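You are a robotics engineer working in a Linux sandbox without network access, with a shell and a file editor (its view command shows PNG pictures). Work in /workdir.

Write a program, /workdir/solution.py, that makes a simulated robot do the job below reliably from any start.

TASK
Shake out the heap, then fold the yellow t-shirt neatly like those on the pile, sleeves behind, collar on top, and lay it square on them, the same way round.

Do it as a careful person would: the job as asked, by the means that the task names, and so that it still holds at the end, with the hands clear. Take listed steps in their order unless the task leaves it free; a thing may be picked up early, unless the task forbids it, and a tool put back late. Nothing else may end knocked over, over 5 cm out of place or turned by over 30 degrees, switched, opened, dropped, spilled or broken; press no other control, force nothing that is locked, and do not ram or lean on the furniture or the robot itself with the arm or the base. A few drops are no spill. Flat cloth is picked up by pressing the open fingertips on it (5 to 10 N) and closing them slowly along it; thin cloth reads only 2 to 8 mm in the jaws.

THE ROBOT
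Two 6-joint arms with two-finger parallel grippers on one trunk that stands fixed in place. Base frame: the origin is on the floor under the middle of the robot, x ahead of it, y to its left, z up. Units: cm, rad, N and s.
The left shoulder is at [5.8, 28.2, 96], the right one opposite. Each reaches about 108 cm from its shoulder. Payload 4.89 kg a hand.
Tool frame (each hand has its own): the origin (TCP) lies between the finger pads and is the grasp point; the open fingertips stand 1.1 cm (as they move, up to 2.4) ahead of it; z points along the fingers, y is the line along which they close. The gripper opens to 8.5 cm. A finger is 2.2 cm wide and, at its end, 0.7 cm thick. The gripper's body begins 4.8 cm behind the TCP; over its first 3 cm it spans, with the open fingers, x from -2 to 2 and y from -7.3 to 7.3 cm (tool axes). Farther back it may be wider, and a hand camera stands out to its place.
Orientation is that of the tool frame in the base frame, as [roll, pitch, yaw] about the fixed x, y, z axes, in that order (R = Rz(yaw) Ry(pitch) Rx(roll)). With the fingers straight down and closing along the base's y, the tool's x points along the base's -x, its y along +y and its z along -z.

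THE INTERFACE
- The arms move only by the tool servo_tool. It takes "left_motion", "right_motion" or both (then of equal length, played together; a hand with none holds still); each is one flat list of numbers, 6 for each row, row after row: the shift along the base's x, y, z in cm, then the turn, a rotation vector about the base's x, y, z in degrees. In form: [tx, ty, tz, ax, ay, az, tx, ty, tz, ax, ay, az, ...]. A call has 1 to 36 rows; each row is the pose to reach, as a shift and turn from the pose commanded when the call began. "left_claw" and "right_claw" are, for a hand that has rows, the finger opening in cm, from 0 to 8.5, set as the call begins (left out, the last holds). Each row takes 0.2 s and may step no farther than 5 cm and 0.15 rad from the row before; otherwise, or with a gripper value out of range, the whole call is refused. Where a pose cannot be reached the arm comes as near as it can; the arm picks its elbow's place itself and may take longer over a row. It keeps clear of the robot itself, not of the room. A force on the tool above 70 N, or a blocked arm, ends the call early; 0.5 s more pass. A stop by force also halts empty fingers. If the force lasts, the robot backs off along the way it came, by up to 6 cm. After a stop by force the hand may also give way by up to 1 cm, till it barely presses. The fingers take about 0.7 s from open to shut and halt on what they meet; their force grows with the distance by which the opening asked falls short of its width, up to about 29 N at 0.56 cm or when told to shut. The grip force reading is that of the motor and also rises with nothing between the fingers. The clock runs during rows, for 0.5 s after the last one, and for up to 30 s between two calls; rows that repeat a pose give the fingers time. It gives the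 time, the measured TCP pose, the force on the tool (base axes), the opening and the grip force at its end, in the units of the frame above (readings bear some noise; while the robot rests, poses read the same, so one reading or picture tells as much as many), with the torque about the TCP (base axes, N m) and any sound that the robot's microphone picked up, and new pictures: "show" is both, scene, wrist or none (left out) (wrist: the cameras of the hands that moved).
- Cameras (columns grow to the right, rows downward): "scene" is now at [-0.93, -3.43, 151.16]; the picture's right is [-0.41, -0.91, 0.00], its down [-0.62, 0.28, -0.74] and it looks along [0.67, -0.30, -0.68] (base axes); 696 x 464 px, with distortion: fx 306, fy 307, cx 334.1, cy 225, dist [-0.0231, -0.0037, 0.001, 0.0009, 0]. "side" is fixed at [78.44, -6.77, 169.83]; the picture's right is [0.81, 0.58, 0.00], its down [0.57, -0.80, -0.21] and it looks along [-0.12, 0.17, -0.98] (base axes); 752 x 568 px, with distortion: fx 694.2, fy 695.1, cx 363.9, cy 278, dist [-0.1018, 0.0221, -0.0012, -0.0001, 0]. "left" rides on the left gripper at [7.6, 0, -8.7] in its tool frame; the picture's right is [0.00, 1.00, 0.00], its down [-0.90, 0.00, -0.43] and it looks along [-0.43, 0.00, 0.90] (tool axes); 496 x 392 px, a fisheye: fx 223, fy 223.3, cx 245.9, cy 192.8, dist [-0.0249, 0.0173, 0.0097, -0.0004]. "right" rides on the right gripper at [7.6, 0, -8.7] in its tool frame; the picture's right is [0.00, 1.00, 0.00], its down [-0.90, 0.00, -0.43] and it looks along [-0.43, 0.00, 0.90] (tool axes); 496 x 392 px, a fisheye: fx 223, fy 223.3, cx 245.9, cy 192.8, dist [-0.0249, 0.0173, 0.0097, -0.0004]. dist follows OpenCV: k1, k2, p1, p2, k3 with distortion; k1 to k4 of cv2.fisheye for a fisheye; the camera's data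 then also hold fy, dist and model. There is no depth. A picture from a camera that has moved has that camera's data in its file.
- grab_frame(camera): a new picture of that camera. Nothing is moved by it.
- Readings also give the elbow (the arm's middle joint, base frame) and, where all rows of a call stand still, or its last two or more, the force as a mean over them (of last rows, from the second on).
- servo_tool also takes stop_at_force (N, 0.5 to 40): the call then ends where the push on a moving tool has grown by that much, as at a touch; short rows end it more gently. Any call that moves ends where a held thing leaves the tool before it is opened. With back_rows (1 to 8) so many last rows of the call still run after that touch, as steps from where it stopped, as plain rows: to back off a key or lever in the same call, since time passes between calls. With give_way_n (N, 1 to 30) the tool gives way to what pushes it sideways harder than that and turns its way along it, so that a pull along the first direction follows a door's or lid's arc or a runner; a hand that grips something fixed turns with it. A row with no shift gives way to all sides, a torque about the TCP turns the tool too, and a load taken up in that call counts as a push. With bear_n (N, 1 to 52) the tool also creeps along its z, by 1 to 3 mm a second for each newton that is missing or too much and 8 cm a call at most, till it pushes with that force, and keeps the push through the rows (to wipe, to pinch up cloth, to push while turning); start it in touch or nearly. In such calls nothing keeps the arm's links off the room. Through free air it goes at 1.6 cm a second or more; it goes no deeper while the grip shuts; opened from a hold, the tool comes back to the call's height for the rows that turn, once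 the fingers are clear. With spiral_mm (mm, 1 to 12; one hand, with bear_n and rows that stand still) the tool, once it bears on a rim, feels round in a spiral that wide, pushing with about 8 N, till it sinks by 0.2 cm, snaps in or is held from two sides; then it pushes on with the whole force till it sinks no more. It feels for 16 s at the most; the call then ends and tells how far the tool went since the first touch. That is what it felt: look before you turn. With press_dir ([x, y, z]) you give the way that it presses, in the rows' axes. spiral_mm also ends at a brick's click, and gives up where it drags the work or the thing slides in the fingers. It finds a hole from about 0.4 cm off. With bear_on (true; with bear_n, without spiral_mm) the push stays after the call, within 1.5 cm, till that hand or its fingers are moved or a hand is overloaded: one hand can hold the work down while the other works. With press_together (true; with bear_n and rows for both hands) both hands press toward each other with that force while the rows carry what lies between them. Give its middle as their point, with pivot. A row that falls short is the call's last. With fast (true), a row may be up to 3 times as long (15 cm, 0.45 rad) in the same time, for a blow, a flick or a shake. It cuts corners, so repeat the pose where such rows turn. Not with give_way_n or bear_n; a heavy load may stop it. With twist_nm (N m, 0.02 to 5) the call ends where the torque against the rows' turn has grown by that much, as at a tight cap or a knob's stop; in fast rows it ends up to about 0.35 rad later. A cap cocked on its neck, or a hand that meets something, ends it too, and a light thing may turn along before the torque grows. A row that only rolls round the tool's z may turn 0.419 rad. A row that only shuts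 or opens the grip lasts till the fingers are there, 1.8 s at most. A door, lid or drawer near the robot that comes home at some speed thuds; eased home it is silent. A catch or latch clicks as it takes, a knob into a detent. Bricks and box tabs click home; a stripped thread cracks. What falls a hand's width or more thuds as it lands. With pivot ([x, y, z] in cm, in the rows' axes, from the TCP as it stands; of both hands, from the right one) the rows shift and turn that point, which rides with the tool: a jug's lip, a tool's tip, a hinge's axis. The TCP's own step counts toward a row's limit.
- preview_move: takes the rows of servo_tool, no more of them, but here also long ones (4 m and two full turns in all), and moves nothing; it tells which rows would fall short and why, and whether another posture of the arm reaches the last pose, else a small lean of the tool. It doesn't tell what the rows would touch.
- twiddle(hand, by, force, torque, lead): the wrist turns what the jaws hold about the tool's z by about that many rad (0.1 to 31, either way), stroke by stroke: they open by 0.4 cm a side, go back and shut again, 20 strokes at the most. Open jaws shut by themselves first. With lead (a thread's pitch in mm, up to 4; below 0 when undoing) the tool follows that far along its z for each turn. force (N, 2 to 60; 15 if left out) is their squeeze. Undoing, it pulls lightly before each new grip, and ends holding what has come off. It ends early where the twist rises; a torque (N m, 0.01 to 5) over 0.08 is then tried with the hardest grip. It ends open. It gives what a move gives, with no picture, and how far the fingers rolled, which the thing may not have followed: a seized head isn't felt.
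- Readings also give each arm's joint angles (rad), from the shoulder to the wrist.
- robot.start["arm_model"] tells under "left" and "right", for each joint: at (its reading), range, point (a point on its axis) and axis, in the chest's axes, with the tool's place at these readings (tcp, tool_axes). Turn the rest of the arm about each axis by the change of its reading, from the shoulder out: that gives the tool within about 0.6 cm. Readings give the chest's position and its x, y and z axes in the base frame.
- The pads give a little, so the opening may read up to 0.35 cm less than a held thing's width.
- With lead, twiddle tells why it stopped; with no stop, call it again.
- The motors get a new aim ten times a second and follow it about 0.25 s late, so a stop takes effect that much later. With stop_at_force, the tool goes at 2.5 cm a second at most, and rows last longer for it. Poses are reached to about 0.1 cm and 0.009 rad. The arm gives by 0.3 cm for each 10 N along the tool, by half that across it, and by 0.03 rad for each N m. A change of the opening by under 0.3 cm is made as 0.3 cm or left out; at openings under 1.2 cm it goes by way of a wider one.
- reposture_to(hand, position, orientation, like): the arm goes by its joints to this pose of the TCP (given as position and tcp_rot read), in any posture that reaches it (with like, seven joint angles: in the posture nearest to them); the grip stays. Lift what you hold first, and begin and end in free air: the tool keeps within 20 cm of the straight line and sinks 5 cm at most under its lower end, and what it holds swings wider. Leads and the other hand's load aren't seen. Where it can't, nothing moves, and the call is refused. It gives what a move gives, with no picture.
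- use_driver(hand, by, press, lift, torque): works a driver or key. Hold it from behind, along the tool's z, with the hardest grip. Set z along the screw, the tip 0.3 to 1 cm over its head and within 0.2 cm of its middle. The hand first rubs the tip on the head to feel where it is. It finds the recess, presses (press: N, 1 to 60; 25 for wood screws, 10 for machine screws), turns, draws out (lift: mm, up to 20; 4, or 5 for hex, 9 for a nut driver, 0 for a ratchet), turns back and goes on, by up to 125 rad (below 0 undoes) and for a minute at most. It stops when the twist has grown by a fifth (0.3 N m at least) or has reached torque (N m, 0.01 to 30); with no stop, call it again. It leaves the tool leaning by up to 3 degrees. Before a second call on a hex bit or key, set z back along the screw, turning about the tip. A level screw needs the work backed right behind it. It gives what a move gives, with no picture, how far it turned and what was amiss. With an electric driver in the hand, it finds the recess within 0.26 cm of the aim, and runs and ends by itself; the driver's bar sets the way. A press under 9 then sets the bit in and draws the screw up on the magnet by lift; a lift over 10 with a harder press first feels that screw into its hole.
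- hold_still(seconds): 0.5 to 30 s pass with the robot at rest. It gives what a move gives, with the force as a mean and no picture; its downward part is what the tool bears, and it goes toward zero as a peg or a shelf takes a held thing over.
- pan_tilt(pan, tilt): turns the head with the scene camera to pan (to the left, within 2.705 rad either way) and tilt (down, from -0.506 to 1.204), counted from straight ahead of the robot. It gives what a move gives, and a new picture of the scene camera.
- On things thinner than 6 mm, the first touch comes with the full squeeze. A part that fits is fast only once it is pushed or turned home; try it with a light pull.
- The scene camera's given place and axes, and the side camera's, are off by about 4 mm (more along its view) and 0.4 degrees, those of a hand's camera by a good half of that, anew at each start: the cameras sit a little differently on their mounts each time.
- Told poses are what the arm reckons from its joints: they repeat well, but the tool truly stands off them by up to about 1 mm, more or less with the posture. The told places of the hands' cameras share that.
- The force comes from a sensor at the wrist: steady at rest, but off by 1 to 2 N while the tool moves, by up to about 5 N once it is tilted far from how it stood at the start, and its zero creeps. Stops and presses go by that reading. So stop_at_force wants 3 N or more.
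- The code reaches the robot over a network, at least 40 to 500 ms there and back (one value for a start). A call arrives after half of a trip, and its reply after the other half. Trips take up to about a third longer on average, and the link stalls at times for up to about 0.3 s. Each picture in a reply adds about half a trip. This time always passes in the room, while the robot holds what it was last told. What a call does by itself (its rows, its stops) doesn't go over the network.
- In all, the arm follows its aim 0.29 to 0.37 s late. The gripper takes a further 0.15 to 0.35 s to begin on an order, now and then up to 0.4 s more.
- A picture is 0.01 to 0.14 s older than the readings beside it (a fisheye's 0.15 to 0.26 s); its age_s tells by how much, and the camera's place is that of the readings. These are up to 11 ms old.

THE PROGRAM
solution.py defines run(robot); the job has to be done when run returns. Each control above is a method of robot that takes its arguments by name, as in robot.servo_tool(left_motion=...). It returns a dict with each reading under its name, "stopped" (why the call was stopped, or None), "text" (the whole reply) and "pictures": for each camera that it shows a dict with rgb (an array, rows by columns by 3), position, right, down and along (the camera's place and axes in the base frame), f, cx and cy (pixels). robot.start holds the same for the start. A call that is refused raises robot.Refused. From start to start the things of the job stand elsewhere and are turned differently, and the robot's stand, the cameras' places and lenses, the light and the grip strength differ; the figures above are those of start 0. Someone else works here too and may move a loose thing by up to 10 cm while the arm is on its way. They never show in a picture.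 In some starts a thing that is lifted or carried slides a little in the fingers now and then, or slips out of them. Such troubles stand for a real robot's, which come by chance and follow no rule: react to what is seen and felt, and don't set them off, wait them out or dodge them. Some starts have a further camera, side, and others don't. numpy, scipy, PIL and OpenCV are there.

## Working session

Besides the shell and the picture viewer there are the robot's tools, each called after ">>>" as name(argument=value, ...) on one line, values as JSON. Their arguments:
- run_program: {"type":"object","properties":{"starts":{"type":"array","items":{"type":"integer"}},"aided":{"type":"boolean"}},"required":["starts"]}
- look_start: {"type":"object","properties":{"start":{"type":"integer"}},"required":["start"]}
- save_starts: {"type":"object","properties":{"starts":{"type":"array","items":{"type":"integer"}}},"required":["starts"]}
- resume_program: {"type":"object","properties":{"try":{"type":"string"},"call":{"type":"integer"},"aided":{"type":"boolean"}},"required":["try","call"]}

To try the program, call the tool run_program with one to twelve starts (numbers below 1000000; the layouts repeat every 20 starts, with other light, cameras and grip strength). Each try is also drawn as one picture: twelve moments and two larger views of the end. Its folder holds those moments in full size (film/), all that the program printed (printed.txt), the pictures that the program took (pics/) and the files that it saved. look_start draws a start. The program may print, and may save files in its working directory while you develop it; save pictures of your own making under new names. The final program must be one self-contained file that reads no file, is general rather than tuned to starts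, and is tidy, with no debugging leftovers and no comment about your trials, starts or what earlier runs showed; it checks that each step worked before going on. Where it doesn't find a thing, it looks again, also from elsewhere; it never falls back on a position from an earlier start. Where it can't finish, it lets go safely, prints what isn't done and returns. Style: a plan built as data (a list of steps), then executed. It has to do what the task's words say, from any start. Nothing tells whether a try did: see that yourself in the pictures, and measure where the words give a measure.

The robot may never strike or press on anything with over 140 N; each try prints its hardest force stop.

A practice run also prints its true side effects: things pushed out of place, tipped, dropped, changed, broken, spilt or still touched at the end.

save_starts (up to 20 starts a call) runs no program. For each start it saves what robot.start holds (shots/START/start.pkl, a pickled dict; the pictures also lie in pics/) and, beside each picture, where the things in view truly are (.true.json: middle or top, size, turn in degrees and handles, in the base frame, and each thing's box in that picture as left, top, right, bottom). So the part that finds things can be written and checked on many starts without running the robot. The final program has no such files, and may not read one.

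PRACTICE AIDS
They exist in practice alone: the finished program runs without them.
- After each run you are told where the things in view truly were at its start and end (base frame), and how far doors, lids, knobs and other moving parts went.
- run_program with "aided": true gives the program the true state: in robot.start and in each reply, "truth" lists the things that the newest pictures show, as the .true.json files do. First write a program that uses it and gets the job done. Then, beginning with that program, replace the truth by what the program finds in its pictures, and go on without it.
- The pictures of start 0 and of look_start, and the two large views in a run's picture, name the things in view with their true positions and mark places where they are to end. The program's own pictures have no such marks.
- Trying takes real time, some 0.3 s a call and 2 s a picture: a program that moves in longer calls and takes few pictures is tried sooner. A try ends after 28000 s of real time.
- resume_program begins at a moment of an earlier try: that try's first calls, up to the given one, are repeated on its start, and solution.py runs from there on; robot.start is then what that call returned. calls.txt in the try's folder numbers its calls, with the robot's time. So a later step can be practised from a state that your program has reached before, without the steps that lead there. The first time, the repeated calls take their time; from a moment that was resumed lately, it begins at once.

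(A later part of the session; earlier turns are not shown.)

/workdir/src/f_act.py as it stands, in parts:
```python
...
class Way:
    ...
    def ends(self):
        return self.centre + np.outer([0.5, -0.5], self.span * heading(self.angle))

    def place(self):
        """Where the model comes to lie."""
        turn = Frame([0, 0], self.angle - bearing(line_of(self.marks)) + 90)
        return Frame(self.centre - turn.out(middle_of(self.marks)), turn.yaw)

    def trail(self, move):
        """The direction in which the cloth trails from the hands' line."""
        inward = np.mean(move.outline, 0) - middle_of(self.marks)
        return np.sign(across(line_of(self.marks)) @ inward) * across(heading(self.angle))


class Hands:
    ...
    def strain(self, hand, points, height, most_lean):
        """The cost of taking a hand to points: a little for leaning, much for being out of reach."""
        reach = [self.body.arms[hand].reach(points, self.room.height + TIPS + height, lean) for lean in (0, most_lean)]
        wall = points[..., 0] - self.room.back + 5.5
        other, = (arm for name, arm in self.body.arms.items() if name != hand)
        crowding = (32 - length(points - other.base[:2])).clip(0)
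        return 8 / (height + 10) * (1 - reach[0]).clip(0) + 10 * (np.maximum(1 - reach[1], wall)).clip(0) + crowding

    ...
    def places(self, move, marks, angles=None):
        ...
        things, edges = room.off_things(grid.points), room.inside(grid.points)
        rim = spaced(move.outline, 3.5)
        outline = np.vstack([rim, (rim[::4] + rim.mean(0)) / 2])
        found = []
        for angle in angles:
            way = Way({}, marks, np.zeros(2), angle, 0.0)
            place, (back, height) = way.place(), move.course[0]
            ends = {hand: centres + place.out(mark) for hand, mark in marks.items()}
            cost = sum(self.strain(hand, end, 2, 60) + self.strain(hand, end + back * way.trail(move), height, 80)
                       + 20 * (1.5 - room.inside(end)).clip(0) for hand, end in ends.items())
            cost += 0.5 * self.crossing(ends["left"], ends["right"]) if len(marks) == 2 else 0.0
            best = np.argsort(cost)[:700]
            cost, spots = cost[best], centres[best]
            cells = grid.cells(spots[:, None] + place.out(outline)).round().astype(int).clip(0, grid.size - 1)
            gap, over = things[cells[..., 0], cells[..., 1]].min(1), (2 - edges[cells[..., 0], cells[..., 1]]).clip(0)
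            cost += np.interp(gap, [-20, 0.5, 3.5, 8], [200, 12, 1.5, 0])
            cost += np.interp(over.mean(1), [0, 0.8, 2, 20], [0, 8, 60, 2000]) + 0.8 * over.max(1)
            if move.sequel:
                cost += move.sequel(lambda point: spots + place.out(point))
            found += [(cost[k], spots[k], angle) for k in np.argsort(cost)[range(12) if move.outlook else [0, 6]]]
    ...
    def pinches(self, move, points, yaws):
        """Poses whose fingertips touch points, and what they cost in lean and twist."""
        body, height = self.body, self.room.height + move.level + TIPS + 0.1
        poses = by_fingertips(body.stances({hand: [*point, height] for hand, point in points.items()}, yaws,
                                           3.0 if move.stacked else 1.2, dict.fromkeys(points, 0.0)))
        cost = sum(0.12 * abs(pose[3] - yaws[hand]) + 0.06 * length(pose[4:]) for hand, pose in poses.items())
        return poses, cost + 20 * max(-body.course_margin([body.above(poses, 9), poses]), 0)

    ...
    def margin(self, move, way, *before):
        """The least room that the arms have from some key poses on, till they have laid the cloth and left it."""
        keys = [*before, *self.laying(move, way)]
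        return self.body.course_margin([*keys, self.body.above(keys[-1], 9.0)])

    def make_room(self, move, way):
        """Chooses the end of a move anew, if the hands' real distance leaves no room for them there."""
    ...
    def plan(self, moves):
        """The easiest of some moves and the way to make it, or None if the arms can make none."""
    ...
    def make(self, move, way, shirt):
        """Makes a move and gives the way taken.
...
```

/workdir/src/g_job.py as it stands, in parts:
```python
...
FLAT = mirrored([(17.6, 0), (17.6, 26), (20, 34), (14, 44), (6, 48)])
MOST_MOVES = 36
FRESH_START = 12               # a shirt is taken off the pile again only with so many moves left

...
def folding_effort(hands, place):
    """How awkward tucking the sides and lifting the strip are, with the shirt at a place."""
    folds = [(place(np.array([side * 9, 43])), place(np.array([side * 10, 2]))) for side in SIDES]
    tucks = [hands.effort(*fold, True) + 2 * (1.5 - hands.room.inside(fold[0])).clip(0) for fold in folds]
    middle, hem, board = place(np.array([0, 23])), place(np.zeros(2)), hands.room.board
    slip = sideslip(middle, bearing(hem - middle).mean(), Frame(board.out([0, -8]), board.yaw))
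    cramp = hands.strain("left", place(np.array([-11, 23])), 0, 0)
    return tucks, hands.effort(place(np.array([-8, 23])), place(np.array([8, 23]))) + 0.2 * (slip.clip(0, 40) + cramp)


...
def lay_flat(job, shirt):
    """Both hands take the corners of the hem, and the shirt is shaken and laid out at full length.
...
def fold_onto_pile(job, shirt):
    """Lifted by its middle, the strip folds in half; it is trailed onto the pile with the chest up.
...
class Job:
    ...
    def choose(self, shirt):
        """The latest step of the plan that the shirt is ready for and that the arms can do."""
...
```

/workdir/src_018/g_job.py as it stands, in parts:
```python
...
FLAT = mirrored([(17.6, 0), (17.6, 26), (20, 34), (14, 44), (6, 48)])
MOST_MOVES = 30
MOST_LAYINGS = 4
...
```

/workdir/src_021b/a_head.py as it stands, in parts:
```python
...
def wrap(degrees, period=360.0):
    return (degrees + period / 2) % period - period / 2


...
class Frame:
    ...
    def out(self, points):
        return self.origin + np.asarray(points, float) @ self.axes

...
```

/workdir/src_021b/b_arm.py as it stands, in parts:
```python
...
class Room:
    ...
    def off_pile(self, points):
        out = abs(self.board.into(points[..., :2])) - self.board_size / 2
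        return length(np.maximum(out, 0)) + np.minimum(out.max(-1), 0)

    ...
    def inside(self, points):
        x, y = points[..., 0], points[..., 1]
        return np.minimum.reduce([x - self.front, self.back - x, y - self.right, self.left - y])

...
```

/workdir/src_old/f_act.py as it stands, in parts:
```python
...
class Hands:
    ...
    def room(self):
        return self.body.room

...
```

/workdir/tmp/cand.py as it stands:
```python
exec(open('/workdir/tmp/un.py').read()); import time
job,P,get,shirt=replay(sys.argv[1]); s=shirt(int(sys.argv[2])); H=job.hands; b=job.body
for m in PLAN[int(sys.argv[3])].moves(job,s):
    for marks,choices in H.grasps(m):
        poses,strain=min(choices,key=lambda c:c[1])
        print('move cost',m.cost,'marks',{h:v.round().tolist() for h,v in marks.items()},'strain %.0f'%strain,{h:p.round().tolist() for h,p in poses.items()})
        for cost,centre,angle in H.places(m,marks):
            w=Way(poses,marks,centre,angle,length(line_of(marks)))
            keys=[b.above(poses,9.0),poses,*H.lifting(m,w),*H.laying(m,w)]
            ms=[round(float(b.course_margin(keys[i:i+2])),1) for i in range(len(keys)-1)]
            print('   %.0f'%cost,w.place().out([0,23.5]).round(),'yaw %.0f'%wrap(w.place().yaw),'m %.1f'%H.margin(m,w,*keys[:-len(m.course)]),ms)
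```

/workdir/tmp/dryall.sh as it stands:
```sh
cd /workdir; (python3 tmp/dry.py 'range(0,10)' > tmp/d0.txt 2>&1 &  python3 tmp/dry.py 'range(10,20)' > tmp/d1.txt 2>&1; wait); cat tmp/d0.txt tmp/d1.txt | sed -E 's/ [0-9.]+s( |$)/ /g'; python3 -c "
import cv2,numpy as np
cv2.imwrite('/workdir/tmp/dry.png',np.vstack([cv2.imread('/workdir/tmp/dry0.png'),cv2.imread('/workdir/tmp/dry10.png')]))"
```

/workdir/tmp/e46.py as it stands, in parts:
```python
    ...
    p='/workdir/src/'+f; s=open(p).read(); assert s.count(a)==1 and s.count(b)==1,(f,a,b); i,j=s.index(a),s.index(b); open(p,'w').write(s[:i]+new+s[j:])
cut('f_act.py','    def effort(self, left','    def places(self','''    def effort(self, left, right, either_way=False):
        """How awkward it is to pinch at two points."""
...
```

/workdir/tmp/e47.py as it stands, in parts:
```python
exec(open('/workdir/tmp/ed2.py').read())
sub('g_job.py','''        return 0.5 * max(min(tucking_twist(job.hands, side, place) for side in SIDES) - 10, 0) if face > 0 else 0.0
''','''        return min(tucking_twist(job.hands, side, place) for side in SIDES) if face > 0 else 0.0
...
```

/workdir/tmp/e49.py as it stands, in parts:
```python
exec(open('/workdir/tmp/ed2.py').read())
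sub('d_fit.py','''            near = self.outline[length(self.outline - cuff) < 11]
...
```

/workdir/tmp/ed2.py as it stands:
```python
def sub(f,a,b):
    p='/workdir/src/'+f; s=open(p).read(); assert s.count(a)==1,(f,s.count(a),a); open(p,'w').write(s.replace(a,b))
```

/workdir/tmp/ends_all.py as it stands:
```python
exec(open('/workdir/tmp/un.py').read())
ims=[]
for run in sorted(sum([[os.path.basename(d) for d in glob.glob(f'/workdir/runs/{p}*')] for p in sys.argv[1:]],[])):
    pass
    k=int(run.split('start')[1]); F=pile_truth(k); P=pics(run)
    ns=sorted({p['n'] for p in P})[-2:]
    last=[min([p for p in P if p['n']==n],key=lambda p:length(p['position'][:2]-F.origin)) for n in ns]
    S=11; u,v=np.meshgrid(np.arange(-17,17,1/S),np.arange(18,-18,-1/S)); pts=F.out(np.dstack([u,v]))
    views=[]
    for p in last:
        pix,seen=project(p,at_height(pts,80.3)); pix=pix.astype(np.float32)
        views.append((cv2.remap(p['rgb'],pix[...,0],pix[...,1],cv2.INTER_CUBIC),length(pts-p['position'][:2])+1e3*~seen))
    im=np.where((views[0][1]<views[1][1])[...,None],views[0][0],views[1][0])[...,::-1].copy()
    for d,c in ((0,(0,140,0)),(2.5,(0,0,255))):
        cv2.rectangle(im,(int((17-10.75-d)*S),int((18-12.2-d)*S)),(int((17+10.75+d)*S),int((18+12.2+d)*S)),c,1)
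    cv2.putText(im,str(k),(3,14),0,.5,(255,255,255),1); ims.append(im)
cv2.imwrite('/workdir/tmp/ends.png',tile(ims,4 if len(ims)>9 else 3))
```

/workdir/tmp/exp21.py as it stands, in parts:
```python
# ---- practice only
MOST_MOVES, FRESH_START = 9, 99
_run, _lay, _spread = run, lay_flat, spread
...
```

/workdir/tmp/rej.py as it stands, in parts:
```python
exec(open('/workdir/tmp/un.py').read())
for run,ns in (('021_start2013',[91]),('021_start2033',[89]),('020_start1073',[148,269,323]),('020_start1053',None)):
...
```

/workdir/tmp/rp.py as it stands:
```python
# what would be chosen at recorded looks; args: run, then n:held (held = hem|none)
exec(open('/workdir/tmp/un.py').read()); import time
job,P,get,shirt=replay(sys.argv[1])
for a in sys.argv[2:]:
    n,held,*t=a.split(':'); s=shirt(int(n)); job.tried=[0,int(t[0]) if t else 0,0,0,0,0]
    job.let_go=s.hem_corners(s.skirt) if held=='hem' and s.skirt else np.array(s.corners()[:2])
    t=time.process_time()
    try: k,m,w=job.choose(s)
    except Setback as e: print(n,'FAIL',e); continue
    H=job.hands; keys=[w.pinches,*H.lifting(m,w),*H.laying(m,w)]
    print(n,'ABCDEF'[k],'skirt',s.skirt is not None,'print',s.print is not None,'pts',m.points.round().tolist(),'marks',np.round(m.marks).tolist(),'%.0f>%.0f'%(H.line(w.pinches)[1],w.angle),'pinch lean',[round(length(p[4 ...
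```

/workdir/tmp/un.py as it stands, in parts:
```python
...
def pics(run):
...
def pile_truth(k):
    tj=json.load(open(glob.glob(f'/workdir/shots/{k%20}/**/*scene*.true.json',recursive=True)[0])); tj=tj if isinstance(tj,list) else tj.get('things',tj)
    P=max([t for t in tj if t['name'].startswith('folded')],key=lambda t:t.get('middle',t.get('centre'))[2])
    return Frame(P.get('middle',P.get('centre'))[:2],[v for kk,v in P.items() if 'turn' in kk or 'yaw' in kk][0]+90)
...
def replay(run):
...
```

```bash
cd /workdir && python3 - <<'EOF'
exec(open('/workdir/tmp/ed2.py').read())
sub('f_act.py','''            cost = sum(self.strain(hand, end, 2, 60) + self.strain(hand, end + back * way.trail(move), height, 80)
                       + 20 * (1.5 - room.inside(end)).clip(0) for hand, end in ends.items())
''','''            cost = sum(self.strain(hand, end, 2, 60) + self.strain(hand, end + back * way.trail(move), height, 80)
                       + 20 * (1.5 - np.minimum(room.inside(end), room.off_pile(end) - 1)).clip(0)
                       for hand, end in ends.items())
''')
EOF
python3 tmp/cand.py 021_start2013 74 2 > tmp/o1.txt & python3 tmp/cand.py 021_start2033 73 2 > tmp/o2.txt; wait; cat tmp/o1.txt tmp/o2.txt | cut -c1-90;  (python3 tmp/rp.py 021_start2013 74:none; python3 tmp/rp.py 021_start2033 73:none) &  python3 tmp/rp.py 020_start1073 132:none 148:hem 309:none 323:hem; wait
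```

```text
move cost 0 marks {'right': [16.0, 2.0], 'left': [-16.0, 2.0]} strain 1 {'right': [58.0, 3
   105 [69. 38.] yaw -38 m -0.3 [1.0, 1.0, 1.0, 1.4, 0.9, 0.9, 1.1, -0.3]
   110 [71. 36.] yaw -38 m 0.9 [1.0, 1.0, 1.0, 1.1, 1.1, 0.9, 0.9, 1.6]
   111 [71. 38.] yaw -38 m 0.9 [1.0, 1.0, 1.0, 0.9, 0.9, 1.0, 1.0, 1.1]
   116 [73. 41.] yaw -30 m -0.4 [1.0, 1.0, 1.0, 2.5, 0.1, 0.1, 0.8, -0.4]
   116 [73. 39.] yaw -30 m 0.1 [1.0, 1.0, 1.0, 1.4, 0.1, 0.1, 1.7, 0.1]
   117 [69. 36.] yaw -38 m 0.0 [1.0, 1.0, 1.0, 1.3, 1.3, 1.0, 1.0, 0.0]
   120 [69. 36.] yaw -45 m 0.8 [1.0, 1.0, 1.0, 1.8, 1.2, 1.2, 0.8, 0.8, 1.4]
   121 [73. 38.] yaw -38 m 0.0 [1.0, 1.0, 1.0, 2.3, 0.0, 0.0, 1.4, 1.1]
move cost 25 marks {'right': [16.0, 2.0], 'left': [-16.0, 2.0]} strain 1 {'right': [58.0, 
   91 [73. 41.] yaw -30 m -0.4 [1.0, 1.0, 1.0, 1.1, 1.1, 1.6, 1.6, -0.4]
   91 [73. 39.] yaw -30 m 0.1 [1.0, 1.0, 1.0, 1.3, 1.3, 1.3, 2.3, 0.1]
   91 [75. 41.] yaw -30 m 0.9 [1.0, 1.0, 1.0, 1.8, 0.9, 0.9, 1.1, 1.0]
   92 [73. 38.] yaw -38 m 0.9 [1.0, 1.0, 1.0, 0.9, 0.9, 1.5, 1.5, 1.1]
   95 [75. 36.] yaw -38 m 0.3 [1.0, 1.0, 1.0, 2.2, 0.3, 0.3, 1.7, 2.0]
   96 [75. 37.] yaw -30 m 0.8 [1.0, 1.0, 1.0, 0.8, 0.8, 1.0, 1.4, 2.0]
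   96 [73. 37.] yaw -30 m 0.1 [1.0, 1.0, 1.0, 2.3, 2.2, 1.5, 1.5, 0.1]
   99 [77. 39.] yaw -30 m 0.0 [1.0, 1.0, 1.0, 1.8, 0.0, 0.0, 0.4, 1.7]
move cost 0 marks {'right': [16.0, 2.0], 'left': [-16.0, 2.0]} strain 0 {'right': [58.0, 3
   108 [71. 39.] yaw -38 m 0.3 [0.3, 0.3, 1.6, 1.4, 1.2, 0.6, 0.6, 1.4, 1.1]
   109 [69. 39.] yaw -38 m -0.3 [0.3, 0.3, 1.6, 0.9, 0.9, 1.1, 1.1, 1.2, -0.3]
   114 [71. 37.] yaw -38 m 0.3 [0.3, 0.3, 1.6, 2.1, 1.2, 0.6, 0.6, 1.3, 1.4]
   116 [69. 37.] yaw -38 m 0.0 [0.3, 0.3, 1.6, 1.0, 1.0, 1.1, 1.2, 1.2, 0.0]
   120 [72. 39.] yaw -30 m 0.0 [0.3, 0.3, 1.6, 0.8, 0.0, 0.0, 1.2, 0.1]
   120 [72. 41.] yaw -30 m -0.4 [0.3, 0.3, 1.6, 2.2, 0.0, 0.0, 1.0, -0.4]
   121 [69. 35.] yaw -38 m 0.2 [0.3, 0.3, 1.6, 1.2, 1.2, 2.2, 1.3, 1.3, 0.2]
   121 [70. 37.] yaw -30 m -2.5 [0.3, 0.3, 1.6, 1.8, 0.6, 0.6, 2.0, -2.5]
move cost 25 marks {'right': [16.0, 2.0], 'left': [-16.0, 2.0]} strain 0 {'right': [58.0, 
   90 [72. 39.] yaw -30 m 0.1 [0.3, 0.3, 1.6, 1.4, 1.4, 1.0, 1.0, 0.1]
   90 [72. 41.] yaw -30 m -0.4 [0.3, 0.3, 1.6, 1.2, 1.2, 1.1, 1.1, -0.4]
   91 [73. 37.] yaw -38 m 0.3 [0.3, 0.3, 1.6, 1.4, 1.1, 1.1, 1.4, 1.4, 1.8]
   93 [71. 39.] yaw -38 m 0.3 [0.3, 0.3, 1.6, 0.8, 0.8, 1.0, 0.9, 0.9, 1.1]
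   95 [72. 37.] yaw -30 m 0.1 [0.3, 0.3, 1.6, 1.2, 1.2, 1.2, 1.2, 0.1]
   97 [73. 39.] yaw -38 m 0.3 [0.3, 0.3, 1.6, 1.0, 1.0, 1.0, 1.2, 1.2, 1.2]
   98 [74. 41.] yaw -30 m 0.3 [0.3, 0.3, 1.6, 2.3, 0.4, 0.4, 0.8, 1.0]
   99 [74. 37.] yaw -22 m -1.1 [0.3, 0.3, 1.6, 1.4, 1.3, 1.3, 2.3, -1.1]
74 C skirt True print True pts [[58.0, 38.0], [66.0, 67.0]] marks [[16.0, 2.0], [-16.0, 2.0]] 74>52 pinch lean [15, 0] to [71. 36.] yaw -38 m0.9 10s
73 C skirt True print True pts [[58.0, 31.0], [63.0, 61.0]] marks [[16.0, 2.0], [-16.0, 2.0]] 82>52 pinch lean [0, 0] to [71. 39.] yaw -38 m0.3 10s
132 C skirt True print True pts [[61.0, 32.0], [66.0, 62.0]] marks [[16.0, 2.0], [-16.0, 2.0]] 82>52 pinch lean [5, 0] to [70. 38.] yaw -38 m-0.1 11s
148 D skirt True print True pts [[47.0, 43.0], [79.0, 21.0]] marks [[10.0, 2.0], [10.0, 41.0]] 145>90 pinch lean [0, 30] to [72. 39.] yaw -90 m0.1 25s
309 C skirt True print True pts [[60.0, 32.0], [64.0, 62.0]] marks [[16.0, 2.0], [-16.0, 2.0]] 83>52 pinch lean [5, 0] to [70. 38.] yaw -38 m-0.1 11s
323 D skirt True print True pts [[47.0, 42.0], [80.0, 21.0]] marks [[10.0, 2.0], [10.0, 41.0]] 146>90 pinch lean [0, 30] to [72. 40.] yaw -90 m0.4 28s
```

```bash
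cd /workdir && python3 - <<'EOF'
exec(open('/workdir/tmp/ed2.py').read())
sub('g_job.py','2 * (1.5 - hands.room.inside(fold[0])).clip(0)','3 * (1.5 - hands.room.inside(fold[0])).clip(0)')
EOF
cat > tmp/mr.py <<'EOF'
exec(open('/workdir/tmp/un.py').read()); import time
job,P,get,shirt=replay(sys.argv[1]); s=shirt(int(sys.argv[2])); H=job.hands
m,w=H.plan(lay_flat(job,s))
f=lambda w:(w.place().out([0,23.5]).round().tolist(),round(wrap(w.place().yaw)),round(float(H.margin(m,w)),1))
print(sys.argv[1],m.cost,f(w),[(sp,f(H.make_room(m,replace(w,span=sp)))) for sp in (30,33,36)])
EOF
(python3 tmp/mr.py 021_start2013 74; python3 tmp/mr.py 020_start1073 132) & (python3 tmp/mr.py 021_start2033 73;  python3 tmp/mr.py 020_start1053 238); wait
```

```text
021_start2033 0 ([71.0, 39.0], -38, 0.6) [(30, ([71.0, 39.0], -38, 0.8)), (33, ([71.0, 39.0], -38, 0.2)), (36, ([71.0, 39.0], -38, 0.0))]
021_start2013 0 ([71.0, 38.0], -38, 1.0) [(30, ([71.0, 38.0], -38, 0.8)), (33, ([71.0, 38.0], -38, 0.7)), (36, ([71.0, 38.0], -38, 0.3))]
020_start1053 0 ([71.0, 38.0], -38, 0.7) [(30, ([71.0, 38.0], -38, 0.7)), (33, ([71.0, 38.0], -38, 0.3)), (36, ([71.0, 38.0], -38, 0.1))]
020_start1073 0 ([70.0, 38.0], -38, -0.1) [(30, ([70.0, 38.0], -38, -0.4)), (33, ([70.0, 38.0], -38, 0.1)), (36, ([70.0, 38.0], -38, 0.3))]
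```

```bash
cd /workdir && cp tmp/d0.txt tmp/d0_old.txt; cp tmp/d1.txt tmp/d1_old.txt; bash tmp/dryall.sh | cut -c1-260; echo; cat tmp/d0_old.txt tmp/d1_old.txt | sed -E 's/ [0-9.]+s( |$)/ /g' | cut -c1-200
```

```text
0 188 A 15>10 [0/0] L30/0 m2.6 | B 90>68 [0/0 0/0] L24/0 m1.2 | Ch 67>8 [0/0 0/0] L78/36 m0.6 | D 97>90 [0/0 0/0] L36/0 m1.0 | E 90>90 [0/0 0/0] L0/0 m2.6 | F -2>91 [0/10 0/20] L30/20 m0.1 | at [78.  8.] sw0.0 r0.0 c0 -10,20 -10,20 -5,25 -10,30 -9,19 -10,20 -1
1 188 A 17>20 [0/0] L24/0 m1.4 | B 100>75 [0/0 0/0] L24/0 m1.0 | Ch 75>22 [0/0 0/0] L60/24 m1.1 | D 112>90 [0/0 0/0] L36/0 m1.1 | E 90>90 [0/0 0/0] L0/0 m2.6 | F -2>93 [0/10 0/20] L30/20 m0.1 | at [78.  6.] sw0.0 r0.0 c0 -10,20 -5,25 0,30 -10,30 -10,20 -10,20 
2 185 A 0>0 [0/0] L6/0 m1.1 | B 79>75 [0/0 0/0] L24/0 m0.9 | Ch 75>8 [0/0 0/0] L72/6 m1.1 | D 98>98 [0/0 0/20] L30/6 m0.8 | E 97>97 [0/0 0/0] L0/0 m1.6 | F 6>88 [0/0 0/29] L30/30 m1.1 | at [80.  8.] sw0.0 r0.0 c0 0,30 0,30 0,30 0,30 0,30 0,30 0,30 0,29 0,30 0,
3 188 A 7>10 [0/0] L24/0 m1.1 | B 90>75 [0/0 0/0] L24/0 m0.7 | Ch 75>22 [0/0 0/0] L66/12 m0.8 | D 112>98 [0/0 0/0] L42/0 m0.8 | E 98>98 [0/0 0/10] L10/0 m1.1 | F 5>103 [0/10 0/20] L30/20 m0.1 | at [79.  7.] sw0.0 r0.0 c0 -10,20 -5,25 0,30 -10,20 -10,20 -10,20 
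4 188 A 33>30 [0/0] L30/0 m2.3 | B 109>98 [0/0 0/0] L24/0 m1.4 | Ch 97>60 [0/0 0/0] L24/0 m1.0 | D 150>90 [0/0 0/0] L24/0 m0.9 | E 90>90 [0/0 0/0] L0/0 m2.6 | F -2>88 [0/10 0/20] L30/20 m0.1 | at [72. -5.] sw0.0 r0.0 c0 -10,20 -5,25 0,30 -10,20 -10,19 -10,20 -
5 182 A 12>10 [0/0] L12/0 m1.2 | B 90>75 [0/0 0/0] L24/0 m1.0 | Ch 75>0 [0/0 0/0] L60/30 m-0.0 | D 90>90 [0/0 0/0] L30/0 m0.0 | E 90>90 [0/0 0/0] L0/0 m2.6 | F -2>82 [0/10 0/20] L20/20 m0.1 | at [75.  7.] sw0.0 r0.0 c0 -10,20 -10,20 -10,20 -10,20 -9,20 -10,20 
6 190 A 13>10 [0/0] L30/0 m1.7 | B 90>75 [0/0 0/0] L24/0 m1.2 | Ch 75>38 [0/0 0/0] L36/30 m0.4 | D 127>90 [0/0 0/0] L42/0 m1.2 | E 90>90 [0/0 0/0] L0/0 m1.1 | F -2>85 [0/5 0/20] L45/25 m0.1 | at [81.  9.] sw0.0 r0.0 c14 -5,20 -5,25 0,30 -5,45 -4,25 -5,25 -4,25
7 188 A 6>10 [0/0] L24/0 m1.5 | B 90>90 [0/0 0/0] L12/0 m1.4 | Ch 90>45 [0/0 0/0] L30/6 m0.8 | D 135>98 [0/0 0/0] L30/0 m0.8 | E 98>98 [0/0 0/0] L0/0 m2.6 | F 5>92 [0/5 0/15] L25/15 m0.8 | at [77. -0.] sw0.0 r0.0 c1 -5,15 -5,15 0,25 -5,20 -5,14 -5,15 -5,15 -4,
8 183 A 11>10 [0/0] L18/0 m1.0 | B 90>68 [0/0 0/0] L24/0 m0.8 | Ch 67>0 [0/9 0/0] L72/30 m-0.1 | D 90>98 [0/0 0/0] L48/0 m1.0 | E 98>98 [0/0 0/15] L15/6 m1.3 | F 5>83 [0/10 0/20] L45/20 m0.1 | at [76. 16.] sw0.0 r0.0 c0 -10,20 -10,20 -10,20 -10,45 -10,19 -9,20
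9 186 A -10>10 [0/0] L18/0 m1.0 | B 90>68 [0/0 0/0] L30/6 m0.6 | Ch 67>0 [0/15 0/0] L78/18 m-0.1 | D 90>90 [0/0 0/0] L30/0 m0.1 | E 90>90 [0/0 0/0] L0/0 m2.6 | F -2>99 [0/10 0/20] L25/20 m0.5 | at [76.  7.] sw0.0 r0.0 c0 -10,20 -10,20 -5,25 -10,25 -10,20 -10,1
10 186 A 3>0 [0/0] L24/0 m1.1 | B 79>90 [0/0 0/0] L30/24 m0.4 | Ch 90>0 [0/0 0/0] L78/30 m-0.4 | D 90>90 [0/0 0/0] L42/0 m0.9 | E 90>90 [0/0 0/10] L10/6 m1.7 | F -2>90 [0/10 0/20] L45/20 m0.1 | at [78. 18.] sw0.0 r0.0 c0 -10,20 -10,20 -10,20 -10,45 -10,35 -10,
11 188 A 22>20 [0/0] L30/0 m1.7 | B 100>98 [0/0 0/0] L24/0 m1.1 | Ch 97>38 [0/0 0/0] L54/0 m0.9 | D 127>90 [0/0 0/0] L30/0 m1.3 | E 90>90 [0/0 0/0] L0/0 m2.6 | F -2>91 [0/10 0/20] L30/20 m0.1 | at [76.  2.] sw0.0 r0.0 c2 -9,19 -4,25 0,29 -9,19 -10,20 -10,20 -1
12 187 A 0>0 [0/0] L36/0 m0.9 | B 79>75 [0/0 0/0] L12/0 m0.9 | Ch 75>45 [0/0 0/0] L30/6 m0.8 | D 135>98 [0/0 0/0] L48/0 m1.1 | E 98>98 [0/0 0/20] L20/6 m1.2 | F 5>92 [0/10 0/20] L30/20 m0.1 | at [80.  8.] sw0.0 r0.0 c22 -10,20 -5,25 0,30 -10,25 -9,20 -9,20 -10
13 185 A -7>-10 [0/0] L18/0 m1.0 | B 69>75 [0/0 0/0] L36/30 m0.3 | Ch 75>52 [0/10 0/0] L42/18 m0.0 | D 145>90 [7/5 22/35] L72/0 m0.1 | E 90>90 [0/0 7/35] L35/24 m0.8 | F -0>76 [0/0 22/45] L45/45 m0.6 | at [72. 41.] swNone r0.0 c30 0,45 0,45 0,45 0,44 0,45 0,45
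14 184 A 29>10 [0/0] L24/0 m1.1 | B 90>75 [0/0 0/0] L24/6 m0.5 | Ch 75>0 [0/5 0/0] L72/18 m0.1 | D 90>90 [0/0 0/0] L30/0 m0.0 | E 90>90 [0/0 0/0] L0/0 m2.6 | F -2>87 [0/10 0/20] L25/20 m0.1 | at [75.  8.] sw0.0 r0.0 c0 -10,20 -10,20 -10,20 -10,25 -10,20 -10,20
15 184 A 3>10 [0/0] L12/0 m0.8 | B 90>68 [0/0 0/0] L24/0 m0.4 | Ch 67>-8 [0/10 0/0] L60/18 m0.6 | D 83>90 [0/0 0/0] L12/0 m1.0 | E 90>90 [0/0 0/0] L0/0 m2.6 | F -2>80 [0/0 0/30] L40/30 m1.0 | at [80. 12.] sw0.0 r0.0 c0 0,30 0,30 0,30 0,40 0,30 0,30 0,30 0,30 0
16 186 A 34>10 [0/0] L24/0 m0.8 | B 90>90 [0/0 0/0] L36/36 m1.0 | Ch 90>0 [0/5 0/0] L72/36 m-0.6 | D 90>90 [0/0 0/0] L42/0 m1.0 | E 90>90 [0/0 0/5] L5/0 m1.0 | F -2>92 [0/10 0/20] L45/20 m0.1 | at [80. 13.] sw0.0 r0.0 c0 -10,20 -10,20 -5,25 -10,45 -10,30 -10,2
17 184 A -10>0 [0/0] L12/0 m1.0 | B 79>75 [0/0 0/0] L18/0 m1.4 | Ch 75>8 [0/0 0/0] L72/0 m0.8 | D 98>98 [0/0 0/0] L24/0 m0.9 | E 97>97 [0/0 0/0] L0/0 m2.6 | F 5>89 [0/0 0/29] L30/30 m1.1 | at [79.  8.] sw0.0 r0.0 c0 0,29 0,29 0,29 0,29 0,30 0,30 0,30 0,29 0,30
18 183 A -0>10 [0/0] L24/0 m1.3 | B 90>82 [0/0 0/0] L24/18 m0.4 | Ch 82>0 [0/0 0/0] L66/48 m0.2 | D 90>90 [0/0 0/0] L42/0 m0.8 | E 90>90 [0/0 0/5] L5/0 m0.9 | F -2>87 [0/5 0/25] L45/25 m0.2 | at [77. 19.] sw0.0 r0.0 c0 -5,24 -5,24 -5,24 -5,45 -5,45 -5,25 -5,25
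19 189 A 26>30 [0/0] L18/0 m1.4 | B 109>82 [0/0 0/0] L18/0 m1.1 | Ch 82>45 [0/0 0/0] L30/6 m1.0 | D 135>82 [0/0 0/0] L24/0 m0.5 | E 83>83 [0/0 0/0] L0/0 m2.6 | F -10>75 [0/10 0/20] L25/20 m0.1 | at [72. -2.] sw0.0 r0.0 c0 -9,19 -9,19 -4,25 -9,19 -10,20 -10,20 

58 C skirt True print False pts [[66.0, -8.0], [67.0, 20.0]] marks [[16.0, 2.0], [-16.0, 2.0]] 87>0 pinch lean [0, 0] to [80. 14.] yaw -90 m0.3 
74 C skirt True print False pts [[68.0, -0.0], [94.0, 2.0]] marks [[-14.0, 42.0], [14.0, 42.0]] 5>68 pinch lean [20, 20] to [58. 51.] yaw 158 m0.2 
90 C skirt True print True pts [[94.0, 28.0], [67.0, 25.0]] marks [[14.0, 42.0], [-14.0, 42.0]] 5>-8 pinch lean [0, 0] to [79. 12.] yaw 82 m0.4 
138 C skirt True print True pts [[97.0, 25.0], [70.0, 26.0]] marks [[14.0, 42.0], [-14.0, 42.0]] -2>-8 pinch lean [10, 10] to [79. 12.] yaw 82 m0.4 
196 C skirt True print False pts [[68.0, -2.0], [95.0, -2.0]] marks [[-14.0, 42.0], [14.0, 42.0]] 1>68 pinch lean [25, 25] to [58. 51.] yaw 158 m0.4 
253 C skirt True print False pts [[95.0, 25.0], [68.0, 29.0]] marks [[-14.0, 42.0], [14.0, 42.0]] -9>60 pinch lean [20, 20] to [72. 45.] yaw -30 m0.1 
54 B skirt False print False pts [[47.0, 67.0], [74.0, 31.0]] marks [[-22, 34], [22, 34]] 127>90 pinch lean [0, 40] to [62. 58.] yaw 0 m0.4 
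71 C skirt True print True pts [[45.0, 43.0], [45.0, 73.0]] marks [[16.0, 2.0], [-16.0, 2.0]] 89>0 pinch lean [10, 0] to [80. 14.] yaw -90 m0.2 
228 C skirt True print False pts [[75.0, 40.0], [46.0, 44.0]] marks [[16.0, 2.0], [-16.0, 2.0]] -7>0 pinch lean [0, 25] to [82. 13.] yaw 90 m0.4 
242 C skirt True print True pts [[69.0, 18.0], [96.0, 13.0]] marks [[14.0, 42.0], [-14.0, 42.0]] -9>0 pinch lean [10, 5] to [82.  6.] yaw -90 m-0.8 
256 B skirt False print True pts [[75.0, 39.0], [44.0, 41.0]] marks [[-22, 34], [22, 34]] -4>90 pinch lean [0, 5] to [62. 58.] yaw 0 m0.4 
287 B skirt False print False pts [[90.0, 70.0], [49.0, 46.0]] marks [[-22, 34], [22, 34]] 32>90 pinch lean [0, 45] to [62. 58.] yaw 0 m-0.3 
39 B skirt True print False pts [[90.0, 34.0], [86.0, 21.0]] marks [[-22, 34], [22, 34]] 72>82 pinch lean [0, 40] to [81. 45.] yaw -8 m0.8 
57 B skirt True print False pts [[66.0, 39.0], [86.0, 22.0]] marks [[-22, 34], [22, 34]] 137>82 pinch lean [0, 45] to [81. 45.] yaw -8 m-0.9 
163 B skirt True print False pts [[62.0, 34.0], [78.0, 22.0]] marks [[-22, 34], [22, 34]] 141>82 pinch lean [0, 20] to [81. 45.] yaw -8 m0.3 
208 B skirt False print False pts [[70.0, 48.0], [86.0, 21.0]] marks [[-22, 34], [22, 34]] 119>82 pinch lean [0, 40] to [81. 45.] yaw -8 m0.9 
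```

```bash
cd /workdir && cat > tmp/rej.py <<'EOF'
exec(open('/workdir/tmp/un.py').read())
for run,n in (('020_start1053',274),('020_start1073',171)):
    job,P,get,shirt=replay(run); s=shirt(n); job.measure_pile=lambda: None; job.pile=pile_truth(13); H=job.hands
    mv=fold_onto_pile(job,s)
    for d in ((0,0),(2,0),(2,-1),(-2,0)):
        ms=[replace(m,points=m.points+d) for m in mv]; r=H.plan(ms)
        print(run,d,ms[0].points.mean(0).round(1),r and (r[0].swerve,r[0].retreat,round(r[0].cost),{h:p.round().tolist() for h,p in r[1].pinches.items()}),[round(m.cost) for m in ms])
EOF
python3 tmp/rej.py; python3 tmp/ends_all.py 020_start1053 >/dev/null; python3 - <<'EOF'
exec(open('/workdir/tmp/un.py').read())
ims=[]
for run,ns in (('020_start1053',None),('020_start1073',(186,194))):
    P=pics(run); F=pile_truth(13); al=sorted({p['n'] for p in P}); print(al[-6:] if ns is None else [n for n in al if 170<n<197])
EOF
```

```text
020_start1053 (0, 0) [69.9 41.4] (np.float64(0.0), np.float64(12.0), 24, {'left': [76.0, 41.0, 76.0, -2.0, 0.0, -0.0], 'right': [62.0, 41.0, 76.0, 21.0, 42.0, 16.0]}) [30, 0, 24, 14, 41]
020_start1053 (2, 0) [71.9 41.4] (None, 0.0, 30, {'left': [78.0, 41.0, 76.0, -2.0, 0.0, -0.0], 'right': [64.0, 41.0, 76.0, 21.0, 42.0, 16.0]}) [30, 0, 24, 14, 41]
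020_start1053 (2, -1) [71.9 40.4] (np.float64(0.0), np.float64(12.0), 24, {'left': [78.0, 40.0, 76.0, -2.0, 0.0, -0.0], 'right': [64.0, 40.0, 76.0, 21.0, 42.0, 16.0]}) [30, 0, 24, 14, 41]
020_start1053 (-2, 0) [67.9 41.4] (np.float64(0.35), np.float64(0.0), 14, {'left': [75.0, 41.0, 76.0, -2.0, -20.0, 1.0], 'right': [62.0, 40.0, 76.0, 103.0, -10.0, 44.0]}) [30, 0, 24, 14, 41]
020_start1073 (0, 0) [70.8 41.7] (None, 0.0, 30, {'left': [77.0, 41.0, 76.0, -9.0, 0.0, -0.0], 'right': [63.0, 42.0, 76.0, 29.0, 39.0, 22.0]}) [30, 0, 24, 14, 38]
020_start1073 (2, 0) [72.8 41.7] (None, 0.0, 30, {'left': [79.0, 41.0, 76.0, -9.0, 0.0, -0.0], 'right': [65.0, 42.0, 76.0, 36.0, 36.0, 27.0]}) [30, 0, 24, 14, 38]
020_start1073 (2, -1) [72.8 40.7] (None, 0.0, 30, {'left': [79.0, 40.0, 76.0, -9.0, 0.0, -0.0], 'right': [65.0, 41.0, 76.0, 29.0, 39.0, 22.0]}) [30, 0, 24, 14, 38]
020_start1073 (-2, 0) [68.8 41.7] (None, 0.0, 30, {'left': [75.0, 41.0, 76.0, -9.0, 0.0, -0.0], 'right': [61.0, 42.0, 76.0, 29.0, 31.0, 17.0]}) [30, 0, 24, 14, 38]
[267, 274, 276, 277, 297, 298]
[171, 172, 173, 189, 191, 192, 193, 194, 195, 196]
```

```bash
cd /workdir && python3 - <<'EOF'
exec(open('/workdir/tmp/ed2.py').read())
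sub('g_job.py','MOST_MOVES = 36','MOST_MOVES = 30')
sub('g_job.py','FRESH_START = 12 ','FRESH_START = 9  ')
EOF
cat src/*.py > solution.py && python3 -m py_compile solution.py && awk 'length>120' solution.py | wc -l; python3 -m pyflakes solution.py 2>&1 | head; grep -n "truth\|open(" solution.py; rm -rf src_021b; cp -r src src_022; diff <(cat src_021/*.py) solution.py; python3 -c "
import random
r=random.SystemRandom(); print([3000+20*r.randrange(50)+k for k in r.sample(range(20),12)])"
```

```text
0
python3.13: No module named pyflakes
714c714,715
<         sides = lattice([-HALF_WIDTH, HALF_WIDTH], [3, 6, 9, 12])
---
>         reaches = np.ravel(self.extent(Frame(self.print, self.print_yaw), -8, 0))
>         open_sides = lattice(HALF_WIDTH * np.sign(reaches[abs(reaches) > 14]), [3, 6, 9, 12])
720,721c721,722
<             return np.concatenate([self.off_outline(frame.out(edges)), priors,
<                                    self.off_outline(frame.out(sides)).clip(-2.5, 2.5)])
---
>             return np.concatenate([self.off_outline(frame.out(open_sides)).clip(-2.5, 2.5),
>                                    self.off_outline(frame.out(edges)), priors])
733c734
<         flat = abs(miss[:-len(sides)]).mean() < 0.5 and abs(pose[4:]).max() < 0.22
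---
>         flat = abs(miss[len(open_sides):]).mean() < 0.5 and abs(pose[4:]).max() < 0.22
1096c1097,1098
<                        + 20 * (1.5 - room.inside(end)).clip(0) for hand, end in ends.items())
---
>                        + 20 * (1.5 - np.minimum(room.inside(end), room.off_pile(end) - 1)).clip(0)
>                        for hand, end in ends.items())
1225,1226c1227,1228
<         for cost, move, way in sorted(options, key=lambda option: option[0])[:14]:
<             if best is not None and cost > best[0] - 1:
---
>         for rank, (cost, move, way) in enumerate(sorted(options, key=lambda option: option[0])[:70]):
>             if best is not None and (cost > best[0] - 1 or rank > 30):
1335,1336c1337,1338
< MOST_MOVES = 36
< FRESH_START = 12               # a shirt is taken off the pile again only with so many moves left
---
> MOST_MOVES = 30
> FRESH_START = 9                # a shirt is taken off the pile again only with so many moves left
1355c1357,1358
<     tucks = [hands.effort(place(np.array([side * 9, 43])), place(np.array([side * 10, 2])), True) for side in SIDES]
---
>     folds = [(place(np.array([side * 9, 43])), place(np.array([side * 10, 2]))) for side in SIDES]
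>     tucks = [hands.effort(*fold, True) + 3 * (1.5 - hands.room.inside(fold[0])).clip(0) for fold in folds]
[3357, 3486, 3647, 3422, 3625, 3174, 3003, 3310, 3235, 3396, 3261, 3708]
```

```bash
cd /workdir && cat > tmp/rej.py <<'EOF'
exec(open('/workdir/tmp/un.py').read())
for run in ('021_start2011','021_start2013'):
    job,P,get,shirt=replay(run); job.on_pile=True
    for missed in (0,1,2):
        job.missed=missed; k,m,w=job.choose(None); print(run,k,m.points.round(),list(w.pinches),w.centre.round(),round(m.level,1))
    job.hands.make(m,w,None); print('made', job.body.state['t'])
EOF
python3 tmp/rej.py
```

```text
021_start2011 0 [[52. -4.]] ['left'] [65. 24.] 6.0
021_start2011 0 [[52.  8.]] ['left'] [65. 24.] 6.0
021_start2011 0 [[41.  2.]] ['left'] [65. 24.] 6.0
made 26.0
021_start2013 0 [[46. 53.]] ['left'] [68. 24.] 5.8
021_start2013 0 [[49. 65.]] ['left'] [68. 24.] 5.8
021_start2013 0 [[37. 62.]] ['left'] [68. 24.] 5.8
made 26.2
```

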